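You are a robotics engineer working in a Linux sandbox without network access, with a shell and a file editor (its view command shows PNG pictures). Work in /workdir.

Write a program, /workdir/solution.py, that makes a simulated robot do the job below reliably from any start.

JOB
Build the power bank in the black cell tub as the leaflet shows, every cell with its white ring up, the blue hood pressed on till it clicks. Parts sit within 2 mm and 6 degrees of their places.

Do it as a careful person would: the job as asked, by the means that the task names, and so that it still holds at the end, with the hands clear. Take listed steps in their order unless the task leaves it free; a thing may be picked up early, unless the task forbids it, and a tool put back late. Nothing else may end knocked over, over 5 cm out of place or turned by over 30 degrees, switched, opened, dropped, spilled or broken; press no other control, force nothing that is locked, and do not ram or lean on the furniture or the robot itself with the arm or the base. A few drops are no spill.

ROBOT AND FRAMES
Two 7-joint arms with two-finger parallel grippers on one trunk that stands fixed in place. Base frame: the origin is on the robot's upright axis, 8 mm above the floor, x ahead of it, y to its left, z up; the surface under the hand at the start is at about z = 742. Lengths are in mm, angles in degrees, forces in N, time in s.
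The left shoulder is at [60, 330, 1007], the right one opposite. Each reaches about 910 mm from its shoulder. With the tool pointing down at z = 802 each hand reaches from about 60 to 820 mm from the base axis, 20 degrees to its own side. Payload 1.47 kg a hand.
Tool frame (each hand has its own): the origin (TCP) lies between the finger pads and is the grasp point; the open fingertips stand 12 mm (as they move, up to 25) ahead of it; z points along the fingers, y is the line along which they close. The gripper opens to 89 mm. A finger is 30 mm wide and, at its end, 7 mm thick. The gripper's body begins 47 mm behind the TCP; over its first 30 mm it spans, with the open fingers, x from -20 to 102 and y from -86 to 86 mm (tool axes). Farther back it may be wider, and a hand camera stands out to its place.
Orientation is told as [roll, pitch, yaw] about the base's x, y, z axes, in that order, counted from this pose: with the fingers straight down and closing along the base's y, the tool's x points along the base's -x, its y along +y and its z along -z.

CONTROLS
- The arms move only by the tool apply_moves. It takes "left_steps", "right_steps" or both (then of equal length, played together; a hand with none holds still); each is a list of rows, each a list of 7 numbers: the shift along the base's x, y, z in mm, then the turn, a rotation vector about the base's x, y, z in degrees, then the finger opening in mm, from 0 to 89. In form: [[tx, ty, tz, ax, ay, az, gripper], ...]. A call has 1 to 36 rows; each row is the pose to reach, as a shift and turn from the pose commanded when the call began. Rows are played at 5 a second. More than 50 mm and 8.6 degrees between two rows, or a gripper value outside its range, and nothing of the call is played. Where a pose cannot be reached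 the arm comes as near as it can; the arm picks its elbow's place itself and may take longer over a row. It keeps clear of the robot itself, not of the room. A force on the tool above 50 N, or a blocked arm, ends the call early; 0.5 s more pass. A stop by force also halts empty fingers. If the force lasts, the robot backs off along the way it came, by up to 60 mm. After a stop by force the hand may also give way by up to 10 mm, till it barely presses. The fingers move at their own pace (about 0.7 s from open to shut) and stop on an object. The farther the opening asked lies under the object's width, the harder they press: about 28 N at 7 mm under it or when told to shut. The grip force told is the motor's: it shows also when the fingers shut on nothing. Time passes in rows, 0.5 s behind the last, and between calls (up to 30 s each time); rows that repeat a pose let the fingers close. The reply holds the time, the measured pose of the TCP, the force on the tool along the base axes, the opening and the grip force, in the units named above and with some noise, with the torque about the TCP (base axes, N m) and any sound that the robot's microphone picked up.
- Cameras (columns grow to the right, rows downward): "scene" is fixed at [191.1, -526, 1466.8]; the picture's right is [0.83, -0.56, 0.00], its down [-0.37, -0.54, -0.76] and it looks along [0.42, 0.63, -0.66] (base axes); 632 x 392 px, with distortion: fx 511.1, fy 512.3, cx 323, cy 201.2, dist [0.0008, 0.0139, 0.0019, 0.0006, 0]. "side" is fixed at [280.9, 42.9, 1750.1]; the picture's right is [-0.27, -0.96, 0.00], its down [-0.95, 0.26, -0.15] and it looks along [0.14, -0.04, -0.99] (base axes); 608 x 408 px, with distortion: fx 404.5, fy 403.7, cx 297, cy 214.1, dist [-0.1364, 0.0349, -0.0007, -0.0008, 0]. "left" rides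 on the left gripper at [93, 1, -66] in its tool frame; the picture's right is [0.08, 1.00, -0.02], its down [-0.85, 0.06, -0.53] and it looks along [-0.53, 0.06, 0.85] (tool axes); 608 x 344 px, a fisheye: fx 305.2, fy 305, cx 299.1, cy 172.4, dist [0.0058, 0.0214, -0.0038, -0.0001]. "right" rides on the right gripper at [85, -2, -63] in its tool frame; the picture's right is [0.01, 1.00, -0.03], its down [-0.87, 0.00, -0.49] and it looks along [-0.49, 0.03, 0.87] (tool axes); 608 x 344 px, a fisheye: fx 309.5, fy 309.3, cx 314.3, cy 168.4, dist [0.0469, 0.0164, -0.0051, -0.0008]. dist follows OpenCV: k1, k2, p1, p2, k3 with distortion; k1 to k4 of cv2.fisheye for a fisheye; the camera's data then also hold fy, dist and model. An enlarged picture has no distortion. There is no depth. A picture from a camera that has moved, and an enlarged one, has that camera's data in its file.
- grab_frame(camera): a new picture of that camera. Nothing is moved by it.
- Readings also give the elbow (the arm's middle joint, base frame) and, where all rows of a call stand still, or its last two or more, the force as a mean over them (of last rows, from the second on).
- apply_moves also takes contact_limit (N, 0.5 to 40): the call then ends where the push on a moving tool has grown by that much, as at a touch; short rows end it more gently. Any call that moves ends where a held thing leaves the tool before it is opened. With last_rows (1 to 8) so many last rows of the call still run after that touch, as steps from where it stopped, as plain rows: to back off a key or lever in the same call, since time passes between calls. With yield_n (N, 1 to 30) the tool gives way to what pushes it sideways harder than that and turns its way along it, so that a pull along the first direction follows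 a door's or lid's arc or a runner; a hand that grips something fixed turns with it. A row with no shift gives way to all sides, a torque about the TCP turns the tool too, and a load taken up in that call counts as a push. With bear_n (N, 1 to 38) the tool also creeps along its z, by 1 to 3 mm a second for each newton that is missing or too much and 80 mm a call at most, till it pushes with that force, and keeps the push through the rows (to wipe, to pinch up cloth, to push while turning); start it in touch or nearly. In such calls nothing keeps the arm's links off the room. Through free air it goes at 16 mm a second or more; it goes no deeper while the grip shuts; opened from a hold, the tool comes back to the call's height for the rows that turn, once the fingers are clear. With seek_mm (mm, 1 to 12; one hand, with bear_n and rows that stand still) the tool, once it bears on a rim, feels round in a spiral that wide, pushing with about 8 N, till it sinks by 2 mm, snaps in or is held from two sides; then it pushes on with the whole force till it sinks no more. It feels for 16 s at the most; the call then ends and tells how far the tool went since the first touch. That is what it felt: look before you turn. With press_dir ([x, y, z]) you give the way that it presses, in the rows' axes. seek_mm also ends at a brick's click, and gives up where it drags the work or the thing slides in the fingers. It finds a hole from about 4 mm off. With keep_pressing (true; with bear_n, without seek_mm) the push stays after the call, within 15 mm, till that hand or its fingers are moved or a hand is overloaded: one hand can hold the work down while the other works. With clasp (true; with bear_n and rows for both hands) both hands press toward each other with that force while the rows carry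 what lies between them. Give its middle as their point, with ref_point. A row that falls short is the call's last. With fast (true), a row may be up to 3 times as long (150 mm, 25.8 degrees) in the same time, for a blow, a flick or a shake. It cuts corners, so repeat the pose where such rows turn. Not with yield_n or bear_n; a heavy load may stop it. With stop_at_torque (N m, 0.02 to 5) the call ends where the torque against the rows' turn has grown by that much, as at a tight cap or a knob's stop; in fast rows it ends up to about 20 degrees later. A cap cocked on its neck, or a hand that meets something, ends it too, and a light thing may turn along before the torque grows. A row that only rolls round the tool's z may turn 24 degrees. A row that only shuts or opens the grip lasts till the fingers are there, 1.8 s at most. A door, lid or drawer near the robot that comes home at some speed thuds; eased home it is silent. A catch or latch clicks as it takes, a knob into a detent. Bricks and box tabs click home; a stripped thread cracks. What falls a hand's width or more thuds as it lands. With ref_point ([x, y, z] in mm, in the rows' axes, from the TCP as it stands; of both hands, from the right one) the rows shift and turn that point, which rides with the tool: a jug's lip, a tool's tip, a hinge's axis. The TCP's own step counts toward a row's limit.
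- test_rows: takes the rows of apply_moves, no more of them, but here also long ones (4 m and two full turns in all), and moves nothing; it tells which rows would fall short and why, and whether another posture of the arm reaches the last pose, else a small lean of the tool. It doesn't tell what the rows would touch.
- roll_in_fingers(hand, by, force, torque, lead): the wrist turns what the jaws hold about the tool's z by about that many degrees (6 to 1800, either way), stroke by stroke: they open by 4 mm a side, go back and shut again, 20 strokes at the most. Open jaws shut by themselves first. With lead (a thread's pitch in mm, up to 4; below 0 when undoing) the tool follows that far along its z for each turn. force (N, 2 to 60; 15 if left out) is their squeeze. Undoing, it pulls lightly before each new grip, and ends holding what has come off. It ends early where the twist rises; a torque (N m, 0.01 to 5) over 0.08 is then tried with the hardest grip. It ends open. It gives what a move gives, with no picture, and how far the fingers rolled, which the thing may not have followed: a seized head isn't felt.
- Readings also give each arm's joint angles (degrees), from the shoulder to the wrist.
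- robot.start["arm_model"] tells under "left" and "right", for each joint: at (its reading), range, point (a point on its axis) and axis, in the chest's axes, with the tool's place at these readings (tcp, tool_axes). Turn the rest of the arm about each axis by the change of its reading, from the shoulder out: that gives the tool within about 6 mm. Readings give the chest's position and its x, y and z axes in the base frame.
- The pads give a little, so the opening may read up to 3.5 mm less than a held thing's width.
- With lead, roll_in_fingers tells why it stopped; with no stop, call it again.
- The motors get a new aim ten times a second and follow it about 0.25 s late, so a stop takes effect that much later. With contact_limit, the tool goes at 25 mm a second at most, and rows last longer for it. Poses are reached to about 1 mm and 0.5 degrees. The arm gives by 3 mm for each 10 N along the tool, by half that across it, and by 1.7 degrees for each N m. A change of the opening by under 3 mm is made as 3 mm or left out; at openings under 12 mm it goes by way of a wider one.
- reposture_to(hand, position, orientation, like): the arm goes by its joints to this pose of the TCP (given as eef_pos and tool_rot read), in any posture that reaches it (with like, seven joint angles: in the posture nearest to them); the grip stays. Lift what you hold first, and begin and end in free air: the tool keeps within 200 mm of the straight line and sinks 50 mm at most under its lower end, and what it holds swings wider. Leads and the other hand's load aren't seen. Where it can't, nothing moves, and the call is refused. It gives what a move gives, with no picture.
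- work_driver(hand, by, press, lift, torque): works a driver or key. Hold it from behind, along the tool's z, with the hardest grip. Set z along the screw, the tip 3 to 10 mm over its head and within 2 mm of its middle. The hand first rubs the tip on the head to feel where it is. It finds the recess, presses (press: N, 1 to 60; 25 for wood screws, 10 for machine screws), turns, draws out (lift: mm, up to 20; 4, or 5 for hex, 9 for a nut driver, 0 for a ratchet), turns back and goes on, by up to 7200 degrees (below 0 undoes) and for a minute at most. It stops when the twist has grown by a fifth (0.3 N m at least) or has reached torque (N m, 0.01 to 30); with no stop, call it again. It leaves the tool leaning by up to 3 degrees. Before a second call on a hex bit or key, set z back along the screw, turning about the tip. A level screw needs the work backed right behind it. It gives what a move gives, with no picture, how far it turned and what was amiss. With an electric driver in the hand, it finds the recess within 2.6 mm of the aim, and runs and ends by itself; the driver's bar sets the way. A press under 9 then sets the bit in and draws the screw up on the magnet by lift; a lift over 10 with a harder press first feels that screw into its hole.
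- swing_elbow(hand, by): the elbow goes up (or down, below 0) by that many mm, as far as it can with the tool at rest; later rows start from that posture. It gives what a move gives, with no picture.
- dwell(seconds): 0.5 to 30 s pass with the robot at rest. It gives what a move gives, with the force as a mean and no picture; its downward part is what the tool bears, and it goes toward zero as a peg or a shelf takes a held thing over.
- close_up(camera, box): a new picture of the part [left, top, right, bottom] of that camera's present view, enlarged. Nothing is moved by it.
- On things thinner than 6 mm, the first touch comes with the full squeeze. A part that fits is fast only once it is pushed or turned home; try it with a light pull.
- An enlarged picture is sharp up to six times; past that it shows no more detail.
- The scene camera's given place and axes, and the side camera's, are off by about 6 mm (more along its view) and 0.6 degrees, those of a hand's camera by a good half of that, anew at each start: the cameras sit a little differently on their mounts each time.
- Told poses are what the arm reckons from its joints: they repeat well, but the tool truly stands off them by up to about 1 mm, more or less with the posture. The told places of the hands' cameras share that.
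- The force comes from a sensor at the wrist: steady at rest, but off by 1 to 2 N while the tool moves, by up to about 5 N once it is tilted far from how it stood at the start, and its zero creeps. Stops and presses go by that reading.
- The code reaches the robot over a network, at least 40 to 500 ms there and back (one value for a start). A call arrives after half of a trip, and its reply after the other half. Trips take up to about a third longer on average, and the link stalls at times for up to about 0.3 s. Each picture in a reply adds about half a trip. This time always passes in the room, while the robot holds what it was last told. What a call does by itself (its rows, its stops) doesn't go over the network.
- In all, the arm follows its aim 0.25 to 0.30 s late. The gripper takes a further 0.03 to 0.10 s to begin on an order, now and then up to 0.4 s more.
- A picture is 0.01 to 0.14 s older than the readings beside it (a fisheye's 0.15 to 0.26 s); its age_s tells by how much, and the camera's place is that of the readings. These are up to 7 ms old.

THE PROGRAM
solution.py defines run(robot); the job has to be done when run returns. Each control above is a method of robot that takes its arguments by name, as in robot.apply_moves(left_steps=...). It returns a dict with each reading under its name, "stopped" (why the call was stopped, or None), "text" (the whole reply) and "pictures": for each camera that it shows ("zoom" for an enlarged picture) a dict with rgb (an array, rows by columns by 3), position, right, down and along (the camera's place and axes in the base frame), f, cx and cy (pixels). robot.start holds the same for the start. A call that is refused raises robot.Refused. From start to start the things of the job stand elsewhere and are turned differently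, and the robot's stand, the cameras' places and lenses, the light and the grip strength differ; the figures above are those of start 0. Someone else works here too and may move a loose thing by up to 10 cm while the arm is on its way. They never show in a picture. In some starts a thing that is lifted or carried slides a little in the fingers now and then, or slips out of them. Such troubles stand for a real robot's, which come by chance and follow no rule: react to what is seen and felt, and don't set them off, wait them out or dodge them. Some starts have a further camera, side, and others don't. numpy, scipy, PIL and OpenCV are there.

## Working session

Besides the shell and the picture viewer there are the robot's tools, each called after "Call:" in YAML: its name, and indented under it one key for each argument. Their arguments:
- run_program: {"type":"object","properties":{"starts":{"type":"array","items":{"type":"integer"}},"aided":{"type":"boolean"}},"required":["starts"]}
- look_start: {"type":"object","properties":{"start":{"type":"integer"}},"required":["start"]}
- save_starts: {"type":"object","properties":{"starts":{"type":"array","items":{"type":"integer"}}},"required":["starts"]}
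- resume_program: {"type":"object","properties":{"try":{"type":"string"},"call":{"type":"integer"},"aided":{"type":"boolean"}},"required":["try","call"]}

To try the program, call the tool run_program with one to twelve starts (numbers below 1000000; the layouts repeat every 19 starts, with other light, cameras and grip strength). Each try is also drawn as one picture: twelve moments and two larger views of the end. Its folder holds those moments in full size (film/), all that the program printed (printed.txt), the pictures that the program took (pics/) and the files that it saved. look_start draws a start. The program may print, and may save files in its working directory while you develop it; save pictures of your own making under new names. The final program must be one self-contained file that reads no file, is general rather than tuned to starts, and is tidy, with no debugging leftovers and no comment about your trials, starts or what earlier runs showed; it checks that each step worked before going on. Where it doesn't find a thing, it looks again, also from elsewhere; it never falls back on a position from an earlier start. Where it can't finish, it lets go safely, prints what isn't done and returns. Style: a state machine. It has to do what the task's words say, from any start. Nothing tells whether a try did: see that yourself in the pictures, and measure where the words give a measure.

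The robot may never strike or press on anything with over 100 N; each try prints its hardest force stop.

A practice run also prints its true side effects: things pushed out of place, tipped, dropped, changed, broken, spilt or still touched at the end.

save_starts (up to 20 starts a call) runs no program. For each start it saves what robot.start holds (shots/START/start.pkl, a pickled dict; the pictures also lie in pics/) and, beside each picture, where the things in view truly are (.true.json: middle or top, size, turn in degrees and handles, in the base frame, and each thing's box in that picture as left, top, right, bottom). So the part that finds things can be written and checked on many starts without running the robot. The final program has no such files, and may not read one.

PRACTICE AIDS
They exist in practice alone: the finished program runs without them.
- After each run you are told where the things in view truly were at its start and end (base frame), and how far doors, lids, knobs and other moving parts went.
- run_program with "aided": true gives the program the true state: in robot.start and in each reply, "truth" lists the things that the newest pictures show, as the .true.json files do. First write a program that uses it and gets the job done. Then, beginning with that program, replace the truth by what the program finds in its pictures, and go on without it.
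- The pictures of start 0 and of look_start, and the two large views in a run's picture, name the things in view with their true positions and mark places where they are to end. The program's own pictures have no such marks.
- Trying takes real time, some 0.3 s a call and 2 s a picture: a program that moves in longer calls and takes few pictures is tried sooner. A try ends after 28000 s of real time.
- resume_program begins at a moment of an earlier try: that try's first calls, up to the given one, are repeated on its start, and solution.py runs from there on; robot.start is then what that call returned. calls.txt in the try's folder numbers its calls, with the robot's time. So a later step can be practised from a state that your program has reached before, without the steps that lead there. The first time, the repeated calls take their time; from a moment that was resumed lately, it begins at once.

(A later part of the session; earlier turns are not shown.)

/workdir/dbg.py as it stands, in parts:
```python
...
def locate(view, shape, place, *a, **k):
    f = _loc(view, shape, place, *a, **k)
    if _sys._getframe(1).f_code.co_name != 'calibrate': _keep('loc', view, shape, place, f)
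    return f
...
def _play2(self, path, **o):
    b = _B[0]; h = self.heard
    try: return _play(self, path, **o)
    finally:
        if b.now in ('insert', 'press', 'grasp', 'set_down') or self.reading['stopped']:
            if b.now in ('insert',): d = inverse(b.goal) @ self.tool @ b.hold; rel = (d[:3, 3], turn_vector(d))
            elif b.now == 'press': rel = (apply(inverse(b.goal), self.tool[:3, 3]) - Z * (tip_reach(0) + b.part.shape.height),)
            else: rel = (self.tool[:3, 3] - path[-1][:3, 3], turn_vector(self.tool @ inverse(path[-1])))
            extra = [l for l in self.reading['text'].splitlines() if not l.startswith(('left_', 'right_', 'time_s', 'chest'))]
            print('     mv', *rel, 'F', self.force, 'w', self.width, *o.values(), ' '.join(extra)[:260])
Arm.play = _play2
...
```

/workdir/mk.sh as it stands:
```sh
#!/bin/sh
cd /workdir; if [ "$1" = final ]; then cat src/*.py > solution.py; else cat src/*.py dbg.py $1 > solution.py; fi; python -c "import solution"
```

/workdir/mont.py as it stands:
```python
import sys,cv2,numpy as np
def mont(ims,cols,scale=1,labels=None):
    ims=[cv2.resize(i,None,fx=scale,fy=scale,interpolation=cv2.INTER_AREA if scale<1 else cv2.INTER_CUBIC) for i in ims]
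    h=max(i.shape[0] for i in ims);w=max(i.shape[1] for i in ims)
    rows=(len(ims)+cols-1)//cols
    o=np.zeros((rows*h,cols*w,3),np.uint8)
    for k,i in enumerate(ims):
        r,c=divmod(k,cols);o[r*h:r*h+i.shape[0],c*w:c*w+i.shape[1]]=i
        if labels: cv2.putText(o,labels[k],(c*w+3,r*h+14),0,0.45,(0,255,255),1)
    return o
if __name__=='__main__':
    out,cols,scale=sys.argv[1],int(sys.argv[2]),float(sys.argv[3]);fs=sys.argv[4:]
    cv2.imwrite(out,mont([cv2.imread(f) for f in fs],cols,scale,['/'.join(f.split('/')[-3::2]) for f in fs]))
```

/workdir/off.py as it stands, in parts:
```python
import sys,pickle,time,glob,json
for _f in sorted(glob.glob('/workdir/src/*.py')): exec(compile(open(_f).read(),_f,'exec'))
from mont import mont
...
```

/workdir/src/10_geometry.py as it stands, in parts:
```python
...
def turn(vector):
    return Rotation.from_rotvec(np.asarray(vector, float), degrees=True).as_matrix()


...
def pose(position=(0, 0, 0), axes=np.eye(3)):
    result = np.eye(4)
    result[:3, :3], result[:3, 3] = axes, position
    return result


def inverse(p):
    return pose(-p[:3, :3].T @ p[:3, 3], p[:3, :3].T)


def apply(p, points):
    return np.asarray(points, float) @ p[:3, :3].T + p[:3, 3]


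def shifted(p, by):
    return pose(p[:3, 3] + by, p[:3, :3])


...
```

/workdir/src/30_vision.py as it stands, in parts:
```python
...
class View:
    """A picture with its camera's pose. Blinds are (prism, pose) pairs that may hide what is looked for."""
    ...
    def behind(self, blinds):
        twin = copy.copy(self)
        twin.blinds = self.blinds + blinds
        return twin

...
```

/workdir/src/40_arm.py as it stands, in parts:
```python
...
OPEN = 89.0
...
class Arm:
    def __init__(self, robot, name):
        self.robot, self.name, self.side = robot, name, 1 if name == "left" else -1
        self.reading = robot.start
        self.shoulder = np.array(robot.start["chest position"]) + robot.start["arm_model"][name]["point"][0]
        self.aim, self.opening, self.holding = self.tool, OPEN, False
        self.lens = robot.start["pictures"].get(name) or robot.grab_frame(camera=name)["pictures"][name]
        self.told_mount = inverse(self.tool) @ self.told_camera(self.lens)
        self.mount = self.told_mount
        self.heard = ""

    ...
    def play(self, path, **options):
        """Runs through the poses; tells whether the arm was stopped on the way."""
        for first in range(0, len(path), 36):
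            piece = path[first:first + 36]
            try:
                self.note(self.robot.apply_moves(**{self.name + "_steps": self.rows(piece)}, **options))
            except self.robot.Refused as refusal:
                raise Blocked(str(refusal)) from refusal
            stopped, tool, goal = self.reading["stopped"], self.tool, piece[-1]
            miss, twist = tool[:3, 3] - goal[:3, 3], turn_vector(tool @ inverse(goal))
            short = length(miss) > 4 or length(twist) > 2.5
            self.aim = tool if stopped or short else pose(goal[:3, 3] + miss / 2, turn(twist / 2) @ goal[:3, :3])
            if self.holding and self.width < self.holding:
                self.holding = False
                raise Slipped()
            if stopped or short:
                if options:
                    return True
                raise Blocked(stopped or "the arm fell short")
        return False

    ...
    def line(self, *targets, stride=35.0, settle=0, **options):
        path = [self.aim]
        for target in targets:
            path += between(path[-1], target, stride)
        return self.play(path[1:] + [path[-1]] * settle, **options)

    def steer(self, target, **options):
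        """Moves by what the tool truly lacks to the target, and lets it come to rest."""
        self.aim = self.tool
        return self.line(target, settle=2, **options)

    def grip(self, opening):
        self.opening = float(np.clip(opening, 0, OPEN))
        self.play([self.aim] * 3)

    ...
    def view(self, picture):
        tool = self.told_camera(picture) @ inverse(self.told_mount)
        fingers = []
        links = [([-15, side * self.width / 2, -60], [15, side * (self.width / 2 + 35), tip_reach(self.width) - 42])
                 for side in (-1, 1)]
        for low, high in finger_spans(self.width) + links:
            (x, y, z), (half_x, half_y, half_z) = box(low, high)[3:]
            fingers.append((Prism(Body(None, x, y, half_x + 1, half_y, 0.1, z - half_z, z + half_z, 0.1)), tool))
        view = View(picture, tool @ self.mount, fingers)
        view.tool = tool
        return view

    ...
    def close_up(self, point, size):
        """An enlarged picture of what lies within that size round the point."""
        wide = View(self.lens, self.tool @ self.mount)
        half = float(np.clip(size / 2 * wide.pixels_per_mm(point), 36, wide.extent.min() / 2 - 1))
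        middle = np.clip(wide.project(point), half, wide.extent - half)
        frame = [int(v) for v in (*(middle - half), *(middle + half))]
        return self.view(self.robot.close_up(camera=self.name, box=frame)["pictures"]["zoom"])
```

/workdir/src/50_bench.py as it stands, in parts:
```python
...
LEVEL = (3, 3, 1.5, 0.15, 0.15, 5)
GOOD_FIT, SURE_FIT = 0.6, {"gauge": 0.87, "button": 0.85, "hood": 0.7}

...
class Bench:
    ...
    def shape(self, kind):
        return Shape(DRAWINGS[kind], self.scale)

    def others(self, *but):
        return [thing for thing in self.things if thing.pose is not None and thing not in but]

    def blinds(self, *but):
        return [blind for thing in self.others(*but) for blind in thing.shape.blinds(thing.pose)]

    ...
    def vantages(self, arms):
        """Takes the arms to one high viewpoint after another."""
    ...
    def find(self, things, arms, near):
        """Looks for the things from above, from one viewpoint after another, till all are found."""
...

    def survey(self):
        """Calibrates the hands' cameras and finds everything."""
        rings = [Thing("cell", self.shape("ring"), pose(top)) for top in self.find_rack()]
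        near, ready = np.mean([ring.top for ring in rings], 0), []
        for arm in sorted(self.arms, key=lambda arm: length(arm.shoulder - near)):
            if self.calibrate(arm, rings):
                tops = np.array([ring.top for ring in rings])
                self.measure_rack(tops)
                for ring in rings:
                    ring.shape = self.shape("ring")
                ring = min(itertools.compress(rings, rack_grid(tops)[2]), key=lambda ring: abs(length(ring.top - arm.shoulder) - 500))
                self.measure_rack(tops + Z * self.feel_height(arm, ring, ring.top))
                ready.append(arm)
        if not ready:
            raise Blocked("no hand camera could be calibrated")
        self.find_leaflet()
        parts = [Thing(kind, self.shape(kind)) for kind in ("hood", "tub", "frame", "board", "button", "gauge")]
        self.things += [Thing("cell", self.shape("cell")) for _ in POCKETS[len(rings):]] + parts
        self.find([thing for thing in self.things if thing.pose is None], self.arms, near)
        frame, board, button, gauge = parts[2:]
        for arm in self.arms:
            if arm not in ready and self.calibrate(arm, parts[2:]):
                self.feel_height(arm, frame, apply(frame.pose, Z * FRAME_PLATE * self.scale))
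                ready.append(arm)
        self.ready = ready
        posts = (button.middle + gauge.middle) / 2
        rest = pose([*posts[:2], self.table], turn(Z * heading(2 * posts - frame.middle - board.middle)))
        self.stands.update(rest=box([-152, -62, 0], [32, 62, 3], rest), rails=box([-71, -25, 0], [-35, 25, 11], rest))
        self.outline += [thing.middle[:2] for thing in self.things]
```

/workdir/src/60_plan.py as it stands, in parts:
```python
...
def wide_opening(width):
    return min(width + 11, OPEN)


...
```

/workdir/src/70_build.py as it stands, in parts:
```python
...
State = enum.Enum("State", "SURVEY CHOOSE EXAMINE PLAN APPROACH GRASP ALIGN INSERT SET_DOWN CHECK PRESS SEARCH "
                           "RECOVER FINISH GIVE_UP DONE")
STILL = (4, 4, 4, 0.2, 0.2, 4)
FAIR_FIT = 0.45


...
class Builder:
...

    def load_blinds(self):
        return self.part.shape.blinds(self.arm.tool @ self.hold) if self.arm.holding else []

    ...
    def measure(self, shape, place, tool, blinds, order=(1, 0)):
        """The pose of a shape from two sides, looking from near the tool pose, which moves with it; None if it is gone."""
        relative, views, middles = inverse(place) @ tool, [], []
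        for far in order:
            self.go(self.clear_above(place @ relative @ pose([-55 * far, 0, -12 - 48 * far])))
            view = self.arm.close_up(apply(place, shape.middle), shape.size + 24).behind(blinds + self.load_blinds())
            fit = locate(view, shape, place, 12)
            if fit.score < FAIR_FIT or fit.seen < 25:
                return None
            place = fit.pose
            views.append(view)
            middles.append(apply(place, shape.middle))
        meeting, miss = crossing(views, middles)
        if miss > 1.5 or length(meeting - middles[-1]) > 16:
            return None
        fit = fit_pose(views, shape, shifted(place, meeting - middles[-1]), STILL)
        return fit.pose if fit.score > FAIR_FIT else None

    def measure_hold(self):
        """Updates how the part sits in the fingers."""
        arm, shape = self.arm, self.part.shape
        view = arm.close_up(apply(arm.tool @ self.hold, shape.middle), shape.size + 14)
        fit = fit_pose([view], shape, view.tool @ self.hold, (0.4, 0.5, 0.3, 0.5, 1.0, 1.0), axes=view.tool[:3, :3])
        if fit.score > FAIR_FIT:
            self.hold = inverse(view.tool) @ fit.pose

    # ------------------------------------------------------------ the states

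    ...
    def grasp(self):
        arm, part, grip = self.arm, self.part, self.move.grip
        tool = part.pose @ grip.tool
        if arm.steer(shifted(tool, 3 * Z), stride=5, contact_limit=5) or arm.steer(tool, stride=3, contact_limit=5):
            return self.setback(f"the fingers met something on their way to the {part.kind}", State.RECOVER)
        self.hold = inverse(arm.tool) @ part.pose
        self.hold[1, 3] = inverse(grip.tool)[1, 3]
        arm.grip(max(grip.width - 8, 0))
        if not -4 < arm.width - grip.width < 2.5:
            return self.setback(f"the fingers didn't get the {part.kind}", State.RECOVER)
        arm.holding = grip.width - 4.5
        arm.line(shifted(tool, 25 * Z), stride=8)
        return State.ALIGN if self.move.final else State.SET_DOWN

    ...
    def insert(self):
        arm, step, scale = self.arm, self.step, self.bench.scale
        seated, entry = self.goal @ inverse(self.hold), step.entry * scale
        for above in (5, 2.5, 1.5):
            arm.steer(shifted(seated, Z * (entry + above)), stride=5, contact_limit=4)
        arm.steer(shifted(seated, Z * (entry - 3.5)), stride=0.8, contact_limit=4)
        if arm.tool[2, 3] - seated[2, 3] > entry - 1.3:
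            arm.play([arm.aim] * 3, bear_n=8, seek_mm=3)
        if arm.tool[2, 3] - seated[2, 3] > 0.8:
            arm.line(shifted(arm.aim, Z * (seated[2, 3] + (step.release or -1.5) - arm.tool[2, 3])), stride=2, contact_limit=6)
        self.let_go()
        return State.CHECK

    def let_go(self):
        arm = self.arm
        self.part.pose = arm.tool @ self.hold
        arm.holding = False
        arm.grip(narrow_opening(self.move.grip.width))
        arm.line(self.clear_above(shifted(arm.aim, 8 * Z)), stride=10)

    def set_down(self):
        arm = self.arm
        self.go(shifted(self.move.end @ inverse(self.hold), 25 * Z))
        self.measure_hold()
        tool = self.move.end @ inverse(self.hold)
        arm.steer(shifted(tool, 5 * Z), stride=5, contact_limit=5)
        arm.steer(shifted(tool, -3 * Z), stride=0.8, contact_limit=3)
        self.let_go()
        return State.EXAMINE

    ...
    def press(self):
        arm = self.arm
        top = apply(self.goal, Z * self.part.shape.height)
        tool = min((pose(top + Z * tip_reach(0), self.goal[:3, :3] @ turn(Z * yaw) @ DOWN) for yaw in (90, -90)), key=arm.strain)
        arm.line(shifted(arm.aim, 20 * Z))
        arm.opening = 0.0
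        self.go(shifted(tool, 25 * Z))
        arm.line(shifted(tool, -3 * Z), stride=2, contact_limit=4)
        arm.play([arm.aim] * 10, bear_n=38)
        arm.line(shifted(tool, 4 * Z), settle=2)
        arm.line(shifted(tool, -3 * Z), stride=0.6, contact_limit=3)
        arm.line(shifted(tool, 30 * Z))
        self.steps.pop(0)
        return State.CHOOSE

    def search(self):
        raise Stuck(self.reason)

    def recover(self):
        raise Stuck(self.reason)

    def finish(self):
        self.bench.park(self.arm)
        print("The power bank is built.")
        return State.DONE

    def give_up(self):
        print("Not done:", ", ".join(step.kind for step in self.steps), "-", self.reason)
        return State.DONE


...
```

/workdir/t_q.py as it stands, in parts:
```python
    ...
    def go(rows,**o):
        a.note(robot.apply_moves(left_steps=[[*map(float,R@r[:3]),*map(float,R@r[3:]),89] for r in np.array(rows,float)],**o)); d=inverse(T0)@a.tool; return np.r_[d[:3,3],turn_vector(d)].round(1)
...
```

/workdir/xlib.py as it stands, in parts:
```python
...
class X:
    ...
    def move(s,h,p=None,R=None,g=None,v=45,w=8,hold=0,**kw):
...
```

View /tmp/m.png

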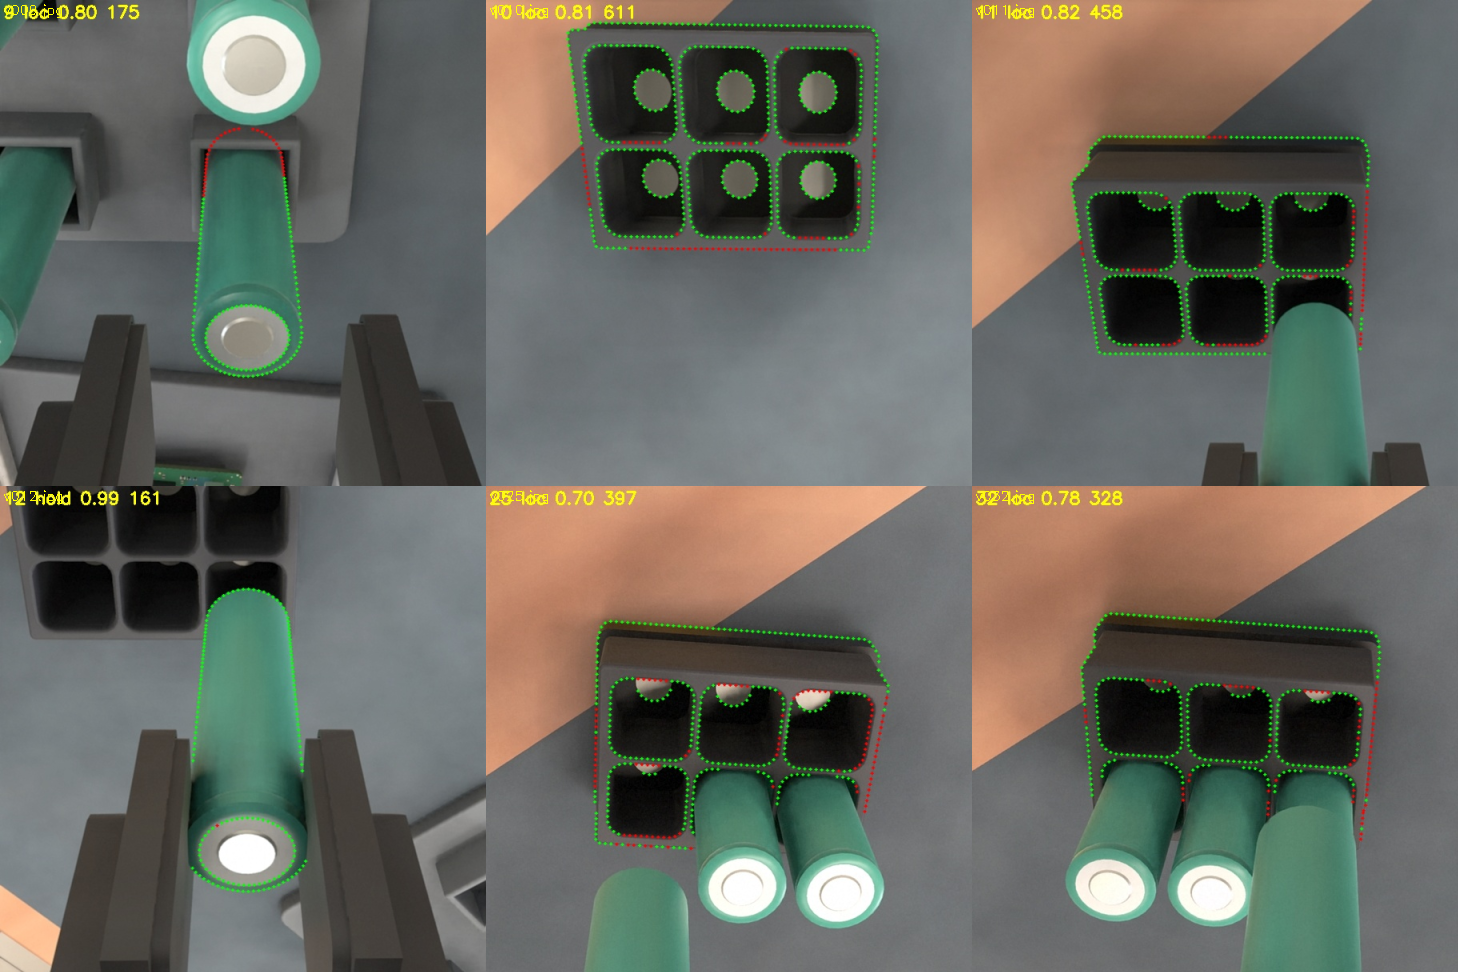

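```bash
cd /workdir && cat > ed.py <<'E'
def sub(f,*pairs):
    import glob
    f=glob.glob(f'/workdir/src/{f}*.py')[0] if f[0].isdigit() else '/workdir/'+f
    s=open(f).read()
    for a,b in zip(pairs[::2],pairs[1::2]):
        if isinstance(a,tuple):
            i=s.index(a[0]); j=s.index(a[1],i+1) if a[1] else len(s); s=s[:i]+b+s[j:]
        else:
            assert a in s,(f,a); s=s.replace(a,b)
    open(f,'w').write(s)
E
python - <<'E'
from ed import sub
sub('40',
"""            self.aim = tool if stopped or short else pose(goal[:3, 3] + miss / 2, turn(twist / 2) @ goal[:3, :3])
""","""            self.calm = 1 if stopped or short else min(self.calm + 1, 10)
            self.aim = pose(goal[:3, 3] + miss / self.calm, turn(twist / self.calm) @ goal[:3, :3])
""",
"        self.aim, self.opening, self.holding = self.tool, OPEN, False\n",
"        self.aim, self.calm = self.tool, 1  # the commanded pose, averaged from the readings since the last stop\n        self.opening, self.holding, self.load = OPEN, False, []\n",
("    def steer(","    def grip("),"",
"                self.holding = False\n","                self.holding, self.load = False, []\n",
"""        view = View(picture, tool @ self.mount, fingers)
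        view.tool = tool
""","""        view = View(picture, tool @ self.mount, fingers + [(prism, tool @ hold) for prism, hold in self.load])
        view.tool = tool
""")
sub('70',"arm.steer(shifted(tool, 3 * Z), stride=5, contact_limit=5) or arm.steer(tool, stride=3, contact_limit=5)","arm.line(shifted(tool, 4 * Z), shifted(tool, 2 * Z), tool, stride=5, settle=1, contact_limit=5)",
"arm.steer(shifted(tool, 5 * Z)","arm.line(shifted(tool, 5 * Z)","arm.steer(shifted(tool, -3 * Z)","arm.line(shifted(tool, -3 * Z)",
"""        for above in (5, 2.5, 1.5):
            arm.steer(shifted(seated, Z * (entry + above)), stride=5, contact_limit=4)
        arm.steer(shifted(seated, Z * (entry - 3.5)), stride=0.8, contact_limit=4)""",
"""        for above in (3, 2):
            arm.line(shifted(seated, Z * (entry + above)), stride=5, settle=2, contact_limit=4)
        arm.line(shifted(seated, Z * (entry - 3.5)), stride=0.8, settle=1, contact_limit=4)""",
("    def load_blinds","    def go("),"",
"blinds + self.load_blinds()","blinds",
"""        view = arm.close_up(apply(arm.tool @ self.hold, shape.middle), shape.size + 14)
""","""        arm.load = []
        view = arm.close_up(apply(arm.tool @ self.hold, shape.middle), shape.size + 14)
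""",
"""            self.hold = inverse(view.tool) @ fit.pose
""","""            self.hold = inverse(view.tool) @ fit.pose
        arm.load = shape.blinds(self.hold)
""",
"        arm.holding = grip.width - 4.5\n","        arm.holding, arm.load = grip.width - 4.5, part.shape.blinds(self.hold)\n",
"        arm.holding = False\n","        arm.holding, arm.load = False, []\n",
("    def search(self)","    def finish("),'''    def search(self):
        held = bool(self.arm.holding)
        self.bench.review([self.arm] if held else self.bench.ready, *[self.part] * held)
        if not held:
            return State.PLAN
        return State.ALIGN if self.move.final else State.SET_DOWN

    def recover(self):
        arm = self.arm
        if not arm.holding:
            arm.grip(wide_opening(self.move.grip.width) if self.move else OPEN)
        arm.line(shifted(arm.aim, Z * max(10, self.bench.high - arm.aim[2, 3])), stride=15)
        return State.SEARCH if self.bank else State.SURVEY

''')
sub('50',"    def survey(self):",'''    def review(self, arms, *held):
        """Checks from above that the things are where they were, and finds those that aren't."""
        arm, lost = next(self.vantages(arms)), []
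        for thing in held:
            thing.pose = None
        for thing in self.others():
            view = arm.close_up(thing.middle, thing.shape.size + 30).behind(self.blinds(thing))
            fit = locate(view, thing.shape, thing.pose, 4)
            if fit.score < FAIR_FIT and fit.seen > 30:
                lost.append(thing)
        if lost:
            self.find(lost, arms, lost[0].middle)

    def survey(self):''',
"GOOD_FIT, SURE_FIT = 0.6,","FAIR_FIT, GOOD_FIT, SURE_FIT = 0.45, 0.6,")
sub('70',"FAIR_FIT = 0.45\n","")
sub('dbg.py',"('left_', 'right_', 'time_s', 'chest')","('left', 'right', 'time_s', 'chest')","' '.join(extra)[:260])","' '.join(extra).replace('the force on the tool changed by as much as was asked','touch').replace('the commanded pose is now the measured one','')[:200])")
E
./mk.sh
```

```text
(no output)
```

Call:
run_program:
  starts: [0,1,6]
  aided: true

```text
start 0: the program ran to its end; ended at 355 s after 316 calls; force stops 0; side effects: none; picture: runs/013_start0/film.png
truly, at the start (base frame, mm): black cell tub middle [608.0, 87.0, 757.0], turned 49.0 degrees; green round cell middle [342.0, 144.0, 781.0], turned -13.0 degrees; green round cell middle [341.0, 95.0, 781.0], turned -177.0 degrees; green round cell middle [391.0, 143.0, 781.0], turned 111.0 degrees; green round cell middle [390.0, 94.0, 781.0], turned 145.0 degrees; green round cell middle [439.0, 142.0, 781.0], turned -88.0 degrees; green round cell middle [439.0, 93.0, 781.0], turned 118.0 degrees; white contact frame middle [344.0, -8.0, 753.0], turned 93.0 degrees; power board middle [416.0, -35.0, 761.0], turned -97.0 degrees; charge gauge middle [471.0, -18.0, 759.0], turned -97.0 degrees; orange push button middle [465.0, -67.0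, 762.0], turned 152.0 degrees; blue hood middle [572.0, -183.0, 767.0], turned 43.0 degrees; grey board rest middle [410.0, -34.0, 749.0], turned -97.0 degrees; grey cell rack middle [390.0, 119.0, 752.0], turned -91.0 degrees
truly, at the end (base frame, mm): black cell tub middle [608.0, 87.0, 757.0], turned 49.0 degrees; green round cell middle [342.0, 144.0, 781.0], turned -13.0 degrees; green round cell middle [341.0, 95.0, 781.0], turned -177.0 degrees; green round cell middle [391.0, 143.0, 781.0], turned 111.0 degrees; green round cell middle [525.0, 167.0, 752.0], turned 57.0 degrees; green round cell middle [600.0, 94.0, 778.0], turned -129.0 degrees; green round cell middle [586.0, 78.0, 778.0], turned 56.0 degrees; white contact frame middle [344.0, -8.0, 753.0], turned 93.0 degrees; power board middle [416.0, -35.0, 761.0], turned -97.0 degrees; charge gauge middle [471.0, -18.0, 759.0], turned -97.0 degrees; orange push button middle [465.0, -67.0, 762.0], turned 152.0 degrees; blue hood middle [572.0, -183.0, 767.0], turned 43.0 degrees; grey cell rack middle [390.0, 119.0, 752.0], turned -91.0 degrees; grey board rest middle [410.0, -34.0, 749.0], turned -97.0 degrees
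Setback: the cell isn't where it was
Setback: the cell isn't where it was
Setback: the cell isn't where it was
Setback: the cell isn't where it was
Setback: the cell isn't where it was
Setback: the cell isn't where it was
Setback: the cell isn't where it was
Setback: the cell isn't where it was
Not done: cell, cell, cell, cell, frame, board, gauge, button, hood - the cell isn't where it was

start 1: the program ran to its end; ended at 753 s after 512 calls; force stops 0; side effects: none; picture: runs/013_start1/film.png
truly, at the start (base frame, mm): black cell tub middle [416.0, -33.0, 758.0], turned 63.0 degrees; green round cell middle [380.0, 147.0, 781.0], turned 29.0 degrees; green round cell middle [383.0, 100.0, 781.0], turned 118.0 degrees; green round cell middle [427.0, 150.0, 781.0], turned -97.0 degrees; green round cell middle [430.0, 103.0, 781.0], turned 174.0 degrees; green round cell middle [474.0, 153.0, 781.0], turned 91.0 degrees; green round cell middle [477.0, 106.0, 781.0], turned -61.0 degrees; white contact frame middle [462.0, -110.0, 753.0], turned 70.0 degrees; power board middle [510.0, -149.0, 762.0], turned -115.0 degrees; charge gauge middle [565.0, -147.0, 760.0], turned -115.0 degrees; orange push button middle [542.0, -195.0, 762.0], turned -115.0 degrees; blue hood middle [662.0, 3.0, 767.0], turned -149.0 degrees; grey cell rack middle [428.0, 126.0, 753.0], turned -86.0 degrees; grey board rest middle [505.0, -147.0, 749.0], turned -115.0 degrees
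truly, at the end (base frame, mm): black cell tub middle [424.0, -28.0, 758.0], turned 68.0 degrees; green round cell middle [433.0, -32.0, 778.0], turned 33.0 degrees; green round cell middle [406.0, -44.0, 778.0], turned 101.0 degrees; green round cell middle [425.0, -51.0, 778.0], turned -125.0 degrees; green round cell middle [414.0, -25.0, 778.0], turned 144.0 degrees; green round cell middle [441.0, -13.0, 778.0], turned 102.0 degrees; green round cell middle [422.0, -6.0, 778.0], turned 13.0 degrees; white contact frame middle [424.0, -29.0, 810.0], turned 68.0 degrees; power board middle [423.0, -29.0, 818.0], turned 68.0 degrees; charge gauge middle [427.0, -42.0, 818.0], turned -112.0 degrees; orange push button middle [436.0, -17.0, 820.0], turned -176.0 degrees; blue hood middle [424.0, -28.0, 788.0], turned 68.0 degrees; grey cell rack middle [428.0, 126.0, 753.0], turned -86.0 degrees
Setback: the arm fell short
Setback: the arm fell short
Not done: hood - not found: tub

start 6: the program ran to its end; ended at 723 s after 484 calls; force stops 0; side effects: pb hood is still touched; picture: runs/013_start6/film.png
truly, at the start (base frame, mm): black cell tub middle [386.0, -47.0, 756.0], turned 22.0 degrees; green round cell middle [489.0, 51.0, 778.0], turned 169.0 degrees; green round cell middle [471.0, 9.0, 779.0], turned -57.0 degrees; green round cell middle [531.0, 33.0, 778.0], turned -90.0 degrees; green round cell middle [513.0, -9.0, 778.0], turned 143.0 degrees; green round cell middle [573.0, 15.0, 778.0], turned -49.0 degrees; green round cell middle [555.0, -27.0, 778.0], turned -17.0 degrees; white contact frame middle [496.0, -159.0, 752.0], turned 106.0 degrees; power board middle [552.0, -153.0, 760.0], turned 101.0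 degrees; charge gauge middle [599.0, -125.0, 759.0], turned -84.0 degrees; orange push button middle [603.0, -173.0, 761.0], turned -102.0 degrees; blue hood middle [625.0, 117.0, 765.0], turned 126.0 degrees; grey cell rack middle [522.0, 12.0, 751.0], turned -113.0 degrees; grey board rest middle [547.0, -154.0, 748.0], turned -84.0 degrees
truly, at the end (base frame, mm): black cell tub middle [376.0, -214.0, 995.0], turned 158.0 degrees; green round cell middle [359.0, -218.0, 1018.0], turned -100.0 degrees; green round cell middle [394.0, -232.0, 1010.0], turned 35.0 degrees; green round cell middle [402.0, -214.0, 1010.0], turned 14.0 degrees; green round cell middle [377.0, -225.0, 1014.0], turned -123.0 degrees; green round cell middle [366.0, -200.0, 1019.0], turned 53.0 degrees; green round cell middle [384.0, -207.0, 1014.0], turned 147.0 degrees; white contact frame middle [387.0, -218.0, 1044.0], turned 158.0 degrees; power board middle [389.0, -219.0, 1052.0], turned 158.0 degrees; charge gauge middle [400.0, -215.0, 1050.0], turned 158.0 degrees; orange push button middle [378.0, -207.0, 1057.0], turned 56.0 degrees; blue hood middle [382.0, -217.0, 1024.0], turned 158.0 degrees; grey board rest middle [547.0, -154.0, 748.0], turned -84.0 degrees; grey cell rack middle [522.0, 12.0, 751.0], turned -113.0 degrees
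Setback: the tub isn't where it was
Setback: the arm fell short
Setback: the arm fell short
Setback: the tub isn't where it was
Not done: hood - not found: tub
```

```bash
cd /workdir; grep -n "scale" runs/013_start*/log.txt; awk '/^PLAN frame/,0' runs/013_start1/log.txt | awk '/^GRASP/{g=1} /^ALIGN|^SET_DOWN/{g=0} !g' | grep -v "loc 0.[6-9]\|loc 1.0\|^CHOOSE\|^PLAN\|^APPR" | sed 's/  */ /g' | cut -c1-200 | head -105
```

```text
runs/013_start0/log.txt:12:  scale 1.0082 table 742.7 [('left', array([-0.48,  0.19, -4.32])), ('right', array([-0.03, -0.31,  0.04]))]
runs/013_start1/log.txt:13:  scale 0.9771 table 744.1 [('left', array([-3.64,  2.9 ,  1.24])), ('right', array([2.1 , 0.25, 2.99]))]
runs/013_start6/log.txt:21:  scale 0.9477 table 741.7 [('left', array([0.34, 0.43, 5.13])), ('right', array([-0.03, -2.94, -2.55]))]
 left w63 final True [ 460. -109. 775.] lean [-0. 0.] yaw 160 strain 0.0 [417. -33. 826.] lean [0. 1.] yaw 154 strain 0.0
 joint 0.92 [ 462.26 -108.51 748.8 ] tilt [ 0.41 -0.06] yaw 70.21
ALIGN frame left t=344 cpu=13
 v54 loc 0.50 221 [ 1.13 -0.39 0.79] [ 0.02 -0.03 0.31]
 joint 0.64 [415.97 -32.85 743.77] tilt [ 0.4 -0.27] yaw 63.51
 v55 hold 0.62 316 [ 0.66 -0.25 0.03] [-0.22 -0.08 -0.11]
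INSERT frame left t=350 cpu=13
 mv [-0.53 0.13 7.9 ] [-0.04 0.31 -0.11] F [ 0.2 -0.3 -0.3] w 63.9 4 
 mv [-0.22 0.16 7.2 ] [-0.04 0.31 -0.11] F [ 0. -0.4 -0.5] w 63.9 4 
 mv [ 0.05 -0.3 1.41] [ 0.16 -0.09 -0.11] F [-0.1 0. -0.1] w 63.9 4 
 mv [-0.39 -0.66 0.21] [ 0.06 0.01 -0.11] F [-0.7 0.3 3.5] w 63.9 6 
 mv [-0.39 -0.45 -1.49] [ 0.06 0.01 -0.11] F [-0.2 -0.1 -0.1] w 68.4 
 mv [-0.28 -0.05 18.71] [-0.04 0.01 -0.11] F [-0.1 0. 0. ] w 68.4 
CHECK frame left t=360 cpu=14
 joint 0.79 [416.03 -33.13 804.75] tilt [ 0.52 -0.21] yaw 63.19
CHECK frame (array([-0.16, 0.34, -0.58]), array([ 0.1, 0.1, -0.3]))
 left w6 final True [ 519. -145. 790.] lean [-0. 0.] yaw 65 strain 0.0 [405. -36. 842.] lean [0. 0.] yaw -116 strain 0.0
 joint 0.94 [ 509.99 -148.79 755.77] tilt [ 0.12 -0.14] yaw -114.99
ALIGN board left t=378 cpu=14
 joint 0.80 [415.74 -32.68 745.29] tilt [ 0.37 -0.22] yaw 63.13
 v62 hold 0.88 217 [0.14 0.51 0.03] [ 0.2 -0.62 0.23]
INSERT board left t=388 cpu=15
 mv [ 0.76 -0.09 5.28] [-0.06 0.14 0.11] F [ 0. -0.2 0. ] w 5.7 4 
 mv [-0.49 -0.51 4.18] [-0.06 0.14 0.11] F [ 0.4 -0.7 -0.3] w 5.7 4 
 mv [ 0.08 -0.59 -0.88] [-0.16 -0.06 0.21] F [-0.1 0. 1.7] w 5.7 4 
 mv [-0.22 -0.05 -1.63] [0.04 0.04 0.11] F [-0.2 -0.1 -0.2] w 12.0 
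 mv [ 0.1 0.06 14.49] [-0.06 0.04 0.11] F [-0.2 -0.3 -0.5] w 12.0 
CHECK board left t=396 cpu=15
 joint 0.89 [416.06 -33.87 811.06] tilt [ 0.39 -0.18] yaw 62.99
CHECK board (array([-0.89, -0.33, -2.63]), array([-0. , 0. , -0.1]))
 right w21 final True [ 566. -147. 789.] lean [-0. 0.] yaw 155 strain 0.0 [422. -47. 844.] lean [0. 0.] yaw 153 strain 0.0
 joint 1.00 [ 565.45 -147.14 757.12] tilt [ 0.28 -0.1 ] yaw 64.95
ALIGN gauge right t=420 cpu=15
 joint 0.74 [415.28 -34.41 744.71] tilt [ 0.39 -0.32] yaw 63.22
 v69 hold 0.88 369 [ 0.73 -0.5 0.31] [ 0.06 -0.12 -0.02]
INSERT gauge right t=426 cpu=16
 mv [ 0.25 -0.08 5.65] [-0.27 0.13 0.01] F [ 0.1 -0.3 0.4] w 21.6 4 
 mv [ 0.38 -0.13 4.95] [-0.27 0.13 0.01] F [ 0.3 -0.3 0.5] w 21.6 4 
 mv [0.1 0.08 0.98] [0.23 0.23 0.01] F [ 0.2 -0.4 0.5] w 21.6 4 stopped in row 8 (right hand): touch; the commanded pose now lies on the row's line, as far along as the tool got
 mv [ 0.69 -0.51 0.68] [0.13 0.03 0.01] F [ 0. -0.6 3.9] w 21.6 6 
 mv [ 0.42 -0.43 -1.32] [0.13 0.03 0.01] F [ 0.2 -0.1 2.2] w 26.7 
 mv [-0.31 0.1 14.88] [0.13 0.03 0.01] F [0.4 0. 0.1] w 26.7 
CHECK gauge right t=436 cpu=16
 joint 1.00 [418.82 -46.08 815.13] tilt [ 0.66 -0.5 ] yaw 63.12
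CHECK gauge (array([1.08, 0.48, 0.54]), array([ 0.3, -0. , -0.1]))
 right w7 final True [ 548. -196. 786.] lean [ 0. -0.] yaw -151 strain 0.0 [433. -26. 848.] lean [0. 0.] yaw 153 strain 0.0
 joint 1.00 [ 542.04 -196.11 755.98] tilt [-0.01 -0.08] yaw 29.94
ALIGN button right t=453 cpu=16
 joint 0.80 [415.87 -33.23 745.04] tilt [ 0.55 -0.39] yaw 63.11
 v76 hold 0.98 41 [ 0.47 -0.24 0.31] [-0.44 -0.97 0.06]
INSERT button right t=460 cpu=17
 mv [ 0.52 -0.16 5.28] [-0.25 -0.16 0.11] F [ 0.1 0. -0.1] w 7.2 4 
 mv [ 0.4 -0.34 4.38] [-0.25 -0.16 0.11] F [0.1 0. 0.1] w 7.2 4 
 mv [ 0.1 -0.31 -0.72] [-0.25 -0.16 0.11] F [ 0.3 -0.3 1. ] w 7.2 4 
 mv [ 0.03 -0.12 -0.61] [0.25 0.04 0.1 ] F [ 0.4 -0.3 0.5] w 12.0 
 mv [-0.37 0.13 14.59] [0.25 0.04 0.1 ] F [ 0.2 -0.2 0.3] w 12.0 
CHECK button right t=468 cpu=17
 joint 0.98 [429.35 -22.76 814.39] tilt [ 0.48 -0.39] yaw -25.36
CHECK button (array([-0.36, -0.07, -0.56]), array([ 0. , -0.1, 1.5]))
EXAMINE hood right t=473 cpu=17
 v79 rec hood[659. 2.] 0.87 190
 left w67 final False [646. 29. 777.] lean [-52. -31.] yaw 121 strain 0.1 [596. 73. 810.] lean [ 26. -15.] yaw 60 strain 0.0
 joint 0.79 [681.1 -26.21 767.95] tilt [-29.58 49.07] yaw -148.92
SET_DOWN hood left t=505 cpu=20
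 mv [-0.57 -0.18 0.21] [-0.03 0.22 0.34] F [ 0. -0.3 -0.4] w 68.1 
 v82 hold 0.92 192 [-0.41 -0.01 -0.4 ] [ 0.33 -0.11 0.04]
 mv [-0.49 0.33 0.57] [-0.18 0.09 -0.06] F [ 0.3 -0.4 -0.4] w 68.1 5 
 mv [-0.19 0.43 3.37] [-0.13 0.17 -0.01] F [0.1 0. 0.6] w 68.1 3 stopped in row 11 (left hand): touch; the commanded pose now lies on the row's line, as far along as the tool got
 mv [0. 0. 0.] [ 0. 0. -0.] F [ 0.1 0.1 -0.4] w 72.0 
 mv [ 0.5 -0.8 -0.4] [-0.04 -0.08 -0.15] F [ 0.3 -0.1 -0.9] w 72.0 
EXAMINE hood left t=520 cpu=20
 v83 rec hood[600. 80.] 0.96 291
 left w47 final True [599. 80. 821.] lean [-0. 0.] yaw 150 strain 0.0 [417. -34. 829.] lean [0. 1.] yaw 63 strain 0.0
 joint 0.80 [600.85 80.41 745.23] tilt [-0.23 0.15] yaw 149.74
ALIGN hood left t=540 cpu=22
 joint 0.67 [414.44 -32.81 745.05] tilt [ 0.36 -0.22] yaw 62.83
 v88 hold 0.92 277 [-0.24 -0.33 0.01] [ 0.18 -0.03 -0.08]
INSERT hood left t=547 cpu=22
 mv [ 0.17 0.89 62.39] [ 0.34 -0.16 -0.06] F [ 0.1 0.1 -0.4] w 48.0 4 
 mv [ 0.4 0.66 61.39] [ 0.34 -0.16 -0.06] F [-0.1 -0.2 -0.1] w 48.0 4 
 mv [ 0.49 0.44 55.89] [ 0.34 -0.16 -0.06] F [ 0.2 -0.7 -0.1] w 48.0 4 
 mv [-0.48 -0.37 0.09] [-0.06 0.24 -0.17] F [0.2 0.6 3.1] w 48.0 6 
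 mv [-0.66 -0.07 -1.41] [-0.06 0.34 -0.17] F [ 0.5 -0.3 -0.3] w 51.9 
 mv [-0.15 0.08 30.89] [-0.06 0.34 -0.07] F [ 0.2 -0.5 0. ] w 51.9 
CHECK hood left t=563 cpu=22
 joint 0.80 [414.33 -33.29 753.99] tilt [0.08 0.16] yaw 62.85
CHECK hood (array([-0.47, -0.06, 0.33]), array([-0.4, 0.2, 0. ]))
PRESS hood left t=568 cpu=23
 mv [54.3 0.55 60.35] F [ 0. 0.1 -0.2] w 51.9 
 mv [-0.15 0.33 24.79] F [-0.1 -0.2 0. ] w 0.0 
 mv [-0.16 -0.08 -0.81] F [0.5 0.2 0.5] w 0.0 4 stopped in row 14 (left hand): touch; the commanded pose now lies on the row's line, as far along as the tool got
 mv [-1.93 -2.13 -2.7 ] F [-3. 10.3 36. ] w 0.0 38 heard: snap
 mv [-1.75 -2.03 -2.6 ] F [-0.5 2.3 25. ] w 0.0 
Setback: the arm fell short
RECOVER hood left t=582 cpu=23
Setback: the arm fell short
RECOVER hood left t=586 cpu=23
SEARCH hood left t=588 cpu=23
 v91 loc 0.32 228 [ 3.99 -0.84 1.2 ] [-0.01 -0.02 5.06]
 v92 loc 0.04 46 [ 1.15 -0.47 0.07] [-0. -0. -1.46]
 v93 rec hood[422. -26.] 0.70 278
 v94 rec hood[ 817. -477.] 0.26 310
 v95 rec tub[ 289. -300.] 0.15 772
 v96 rec tub[ 481. -110.] 0.13 616
 v97 rec tub[379. -24.] 0.12 644
```

```bash
cd /workdir && cat > lg.sh <<'E'
#!/bin/sh
# lg.sh run from-pattern lines
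awk "/$2/,0" runs/$1/log.txt | awk '/^GRASP/{g=1} /^ALIGN|^SET_DOWN|^Setback/{g=0} !g||/stopped/' | grep -v "loc 0.[6-9]\|loc 1.0\|^CHOOSE\|^PLAN\|^APPR" | sed 's/  */ /g; s/; the commanded pose now lies.*got//' | cut -c1-170 | head -${3:-60}
E
chmod +x lg.sh; grep -n "Setback\|^CHECK.*array\|CHECK.*None\|felt\|seek" runs/013_start6/log.txt | cut -c1-250; echo; grep -B7 -m1 Setback runs/013_start6/log.txt | cut -c1-200;  echo; grep -B4 -m1 Setback runs/013_start0/log.txt | cut -c1-200; ./lg.sh 013_start0 Setback 22
```

```text
49:CHECK cell (array([ 0.59, -0.45, -0.28]), array([ 0. , -0.2,  0.7]))
77:CHECK cell (array([ 0.09,  0.25, -1.25]), array([-0. ,  0.2,  1.5]))
105:CHECK cell (array([ 0.06,  0.12, -0.8 ]), array([-0.3, -0. , -0.5]))
133:CHECK cell (array([ 0.33, -0.06, -0.64]), array([-0.2,  0.1, -6.1]))
161:CHECK cell (array([ 0.6 ,  0.78, -1.51]), array([-0.1,  0.1, -0.6]))
189:CHECK cell (array([ 1.28, -0.45, -1.5 ]), array([-0.5,  0.1, -3.6]))
204:Setback: the tub isn't where it was
227:CHECK frame (array([ 0.62, -0.5 ,  0.43]), array([-0.2, -0. , -0.2]))
254:CHECK board (array([ 0.34, -0.34, -0.2 ]), array([-0.3,  0.1, -0.2]))
282:CHECK gauge (array([ 0.59, -0.4 ,  0.49]), array([-0.6, -0.1, -0.1]))
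309:CHECK button (array([ 0.31, -0.13,  0.89]), array([0. , 0.1, 1.8]))
358:CHECK hood (array([-0.27, -0.08,  0.34]), array([-0.1, -0.3,  0.3]))
365:Setback: the arm fell short
367:Setback: the arm fell short
384:Setback: the tub isn't where it was

GRASP frame left t=357 cpu=16
     mv [0.19 0.42 0.64] [-0.15 -0.2   0.09] F [ 0.  -0.4 -0.2] w 72.0 5 
     mv [0.17 0.18 0.97] [-0.23 -0.2   0.08] F [ 0.  -0.6  0.2] w 62.0 
     mv [-0.21  0.42  0.24] [-0.24 -0.22  0.09] F [-0.1 -0.2 -0.6] w 62.0 
ALIGN frame left t=363 cpu=16
   v61 loc 0.73 517 [-0.56  0.36 -0.37] [-0.   -0.01 -0.09]
   v62 loc 0.41 216 [ 0.64 -0.38  0.73] [-0.02  0.04  0.47]
Setback: the tub isn't where it was

GRASP cell right t=117 cpu=6
     mv [-0.    0.41 -0.  ] [-0.1  0.1 -0.1] F [-0.1  0.4 -0.1] w 29.7 5 
     mv [-0.1   0.25 -0.  ] [-0.09  0.09 -0.09] F [0.  0.4 0.1] w 18.3 
     mv [ 0.2  -0.19  0.3 ] [-0.1  0.1 -0.1] F [ 0.3  0.5 -0.3] w 10.8 stopped in row 4 (right hand): the held thing left the tool; 
Setback: a part slipped out of the fingers
Setback: a part slipped out of the fingers
RECOVER cell right t=122 cpu=6
SEARCH cell right t=126 cpu=6
 right w19 final True [439. 93. 828.] lean [ 0. -0.] yaw 180 strain 0.0 [586. 78. 839.] lean [-0. -0.] yaw 109 strain 0.1
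 joint 0.78 [438.2 93.2 749.1] tilt [-0.01 -0.01] yaw 177.48
ALIGN cell right t=148 cpu=8
 joint 0.87 [608.12 86.49 743.6 ] tilt [ 0.45 -0.23] yaw 49.03
 v26 hold 0.99 159 [ 0.3 -0.21 -0.2 ] [ 0.03 -0.09 -0.35]
INSERT cell right t=155 cpu=8
 mv [-0.12 0.48 30.35] [ 0.06 0.06 -0.19] F [ 0.1 0. -0.2] w 18.3 4 
 mv [-0.09 0.57 29.05] [ 0.06 0.06 -0.19] F [ 0.2 0.2 -0.3] w 18.3 4 
 mv [-0.36 0.19 23.05] [ 0.06 0.06 -0.19] F [ 0.2 0.1 -0.5] w 18.3 4 
 mv [ 0.28 0.31 12.85] [ 0.06 0.06 -0.19] F [ 0. 0.3 -0.3] w 18.3 6 
 mv [ 0.18 0.34 12.85] [0.06 0.06 0.11] F [0. 0.3 0.2] w 23.1 
 mv [-0.2 0.39 32.85] [-0.04 0.06 0.11] F [ 0.2 0. -0.1] w 23.1 
CHECK cell right t=165 cpu=8
 joint 0.94 [586.54 78.59 745.91] tilt [ 0.04 -0.34] yaw 103.57
CHECK cell (array([ 0.96, 0.03, -0.85]), array([-0.4, 0. , -5.5]))
 left w19 final True [439. 142. 828.] lean [ 0. -0.] yaw 180 strain 0.0 [601. 93. 839.] lean [0. 0.] yaw 139 strain 0.0
 joint 0.78 [439.42 142.56 749.94] tilt [ 0.07 -0.43] yaw -179.76
ALIGN cell left t=189 cpu=9
 joint 0.66 [607.57 86.77 743.94] tilt [ 0.51 -0.14] yaw 48.44
```

```bash
cd /workdir && grep -n "left the tool\|^Setb\|rec cell\|final" runs/013_start0/log.txt | cut -c1-170 | head -24;  grep -B8 -A1 "left the tool" runs/013_start0/log.txt | tail -10 | cut -c1-150; grep -B3 -m1 "cell isn't" runs/013_start0/log.txt; n=$(grep -B1 -m1 "cell isn't" runs/013_start0/log.txt | head -1 | awk '{print substr($1,2)}'); m=$(grep -m1 "rec cell" runs/013_start0/log.txt | awk '{print substr($1,2)}'); python mont.py /tmp/m.png 3 0.75 runs/013_start0/v0$m.jpg runs/013_start0/v0$n.jpg runs/013_start6/v061.jpg runs/013_start6/v062.jpg runs/013_start1/v055.jpg runs/013_start1/v061.jpg
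```

```text
15:   right w19 final True [438.  94. 828.] lean [ 0. -0.] yaw -90 strain 0.0 [586.  78. 839.] lean [-0. -0.] yaw 139 strain 0.1
23:     mv [ 0.2  -0.19  0.3 ] [-0.1  0.1 -0.1] F [ 0.3  0.5 -0.3] w 10.8 stopped in row 4 (right hand): the held thing left the tool; 
24:Setback: a part slipped out of the fingers
40:   right w19 final True [439.  93. 828.] lean [ 0. -0.] yaw 180 strain 0.0 [586.  78. 839.] lean [-0. -0.] yaw 109 strain 0.1
68:   left w19 final True [439. 142. 828.] lean [ 0. -0.] yaw 180 strain 0.0 [601.  93. 839.] lean [0. 0.] yaw 139 strain 0.0
96:   left w19 final True [390.  94. 828.] lean [ 0. -0.] yaw 180 strain 0.0 [614. 109. 839.] lean [0. 1.] yaw 138 strain 0.0
106:     mv [ 0.22 -0.42  0.12] [-0.03  0.21 -0.34] F [-0.4  0.4 -0.4] w 10.8 heard: thud stopped in row 11 (left hand): the held thing left the tool; 
107:Setback: a part slipped out of the fingers
121:   left w19 final True [390.  94. 829.] lean [ 0. -0.] yaw 60 strain 0.0 [614. 109. 839.] lean [0. 1.] yaw 138 strain 0.0
124:Setback: the cell isn't where it was
137:   left w19 final True [390.  94. 829.] lean [ 0. -0.] yaw 60 strain 0.0 [614. 109. 839.] lean [0. 1.] yaw 138 strain 0.0
140:Setback: the cell isn't where it was
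153:   left w19 final True [390.  94. 829.] lean [ 0. -0.] yaw 90 strain 0.0 [614. 109. 839.] lean [0. 1.] yaw -162 strain 0.0
156:Setback: the cell isn't where it was
169:   left w19 final True [390.  94. 829.] lean [ 0. -0.] yaw 180 strain 0.0 [614. 109. 839.] lean [0. 1.] yaw 108 strain 0.0
172:Setback: the cell isn't where it was
185:   left w19 final True [390.  94. 829.] lean [ 0. -0.] yaw -120 strain 0.0 [614. 109. 839.] lean [0. 1.] yaw 138 strain 0.0
188:Setback: the cell isn't where it was
201:   left w19 final True [390.  94. 829.] lean [ 0. -0.] yaw 90 strain 0.0 [614. 109. 839.] lean [0. 1.] yaw 108 strain 0.0
204:Setback: the cell isn't where it was
217:   left w19 final True [390.  94. 829.] lean [ 0. -0.] yaw 120 strain 0.0 [614. 109. 839.] lean [0. 1.] yaw 108 strain 0.0
220:Setback: the cell isn't where it was
233:   left w19 final True [390.  94. 829.] lean [ 0. -0.] yaw 120 strain 0.0 [614. 109. 839.] lean [0. 1.] yaw 108 strain 0.0
236:Setback: the cell isn't where it was
   v36 loc 0.87 142 [ 0.07 -0.09  1.58] [ 0.15  0.01 -3.91]
   v37 loc 0.74 174 [ 0.42 -0.06  0.18] [ 0.05 -0.01  1.67]
   joint 0.79 [389.6   94.39 749.75] tilt [ 0.01 -0.18] yaw 178.14
GRASP cell left t=218 cpu=10
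     mv [-0.1  -0.39  0.21] [ 0.2 -0.  -0.4] F [-0.7  0.6  0.1] w 29.1 5 
     mv [ 0.11 -0.46  0.38] [ 0.18 -0.   -0.06] F [-1.1  0.9  2.7] w 18.3 
     mv [ 0.2  -0.29 -0.09] [ 0.2 -0.  -0.1] F [-0.8  0.4 -0.5] w 18.3 
ALIGN cell left t=223 cpu=10
     mv [ 0.22 -0.42  0.12] [-0.03  0.21 -0.34] F [-0.4  0.4 -0.4] w 10.8 heard: thud stopped in row 11 (left hand): the held thing left the tool; 
Setback: a part slipped out of the fingers
   left w19 final True [390.  94. 829.] lean [ 0. -0.] yaw 60 strain 0.0 [614. 109. 839.] lean [0. 1.] yaw 138 strain 0.0
APPROACH cell left t=234 cpu=11
   v48 loc 0.04 146 [-5.71 12.72 -0.17] [ 0.   -0.    4.21]
Setback: the cell isn't where it was[ WARN:0@0.007] global loadsave.cpp:275 findDecoder imread_('runs/013_start0/v0.jpg'): can't open/read file: check file path/integrity
Traceback (most recent call last):
  File "/workdir/mont.py", line 13, in <module>
    cv2.imwrite(out,mont([cv2.imread(f) for f in fs],cols,scale,['/'.join(f.split('/')[-3::2]) for f in fs]))
                    ~~~~^^^^^^^^^^^^^^^^^^^^^^^^^^^^^^^^^^^^^^^^^^^^^^^^^^^^^^^^^^^^^^^^^^^^^^^^^^^^^^^^^^^^
  File "/workdir/mont.py", line 3, in mont
    ims=[cv2.resize(i,None,fx=scale,fy=scale,interpolation=cv2.INTER_AREA if scale<1 else cv2.INTER_CUBIC) for i in ims]
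         ~~~~~~~~~~^^^^^^^^^^^^^^^^^^^^^^^^^^^^^^^^^^^^^^^^^^^^^^^^^^^^^^^^^^^^^^^^^^^^^^^^^^^^^^^^^^^^^^^
cv2.error: OpenCV(4.12.0) /io/opencv/modules/imgproc/src/resize.cpp:4208: error: (-215:Assertion failed) !ssize.empty() in function 'resize'
```

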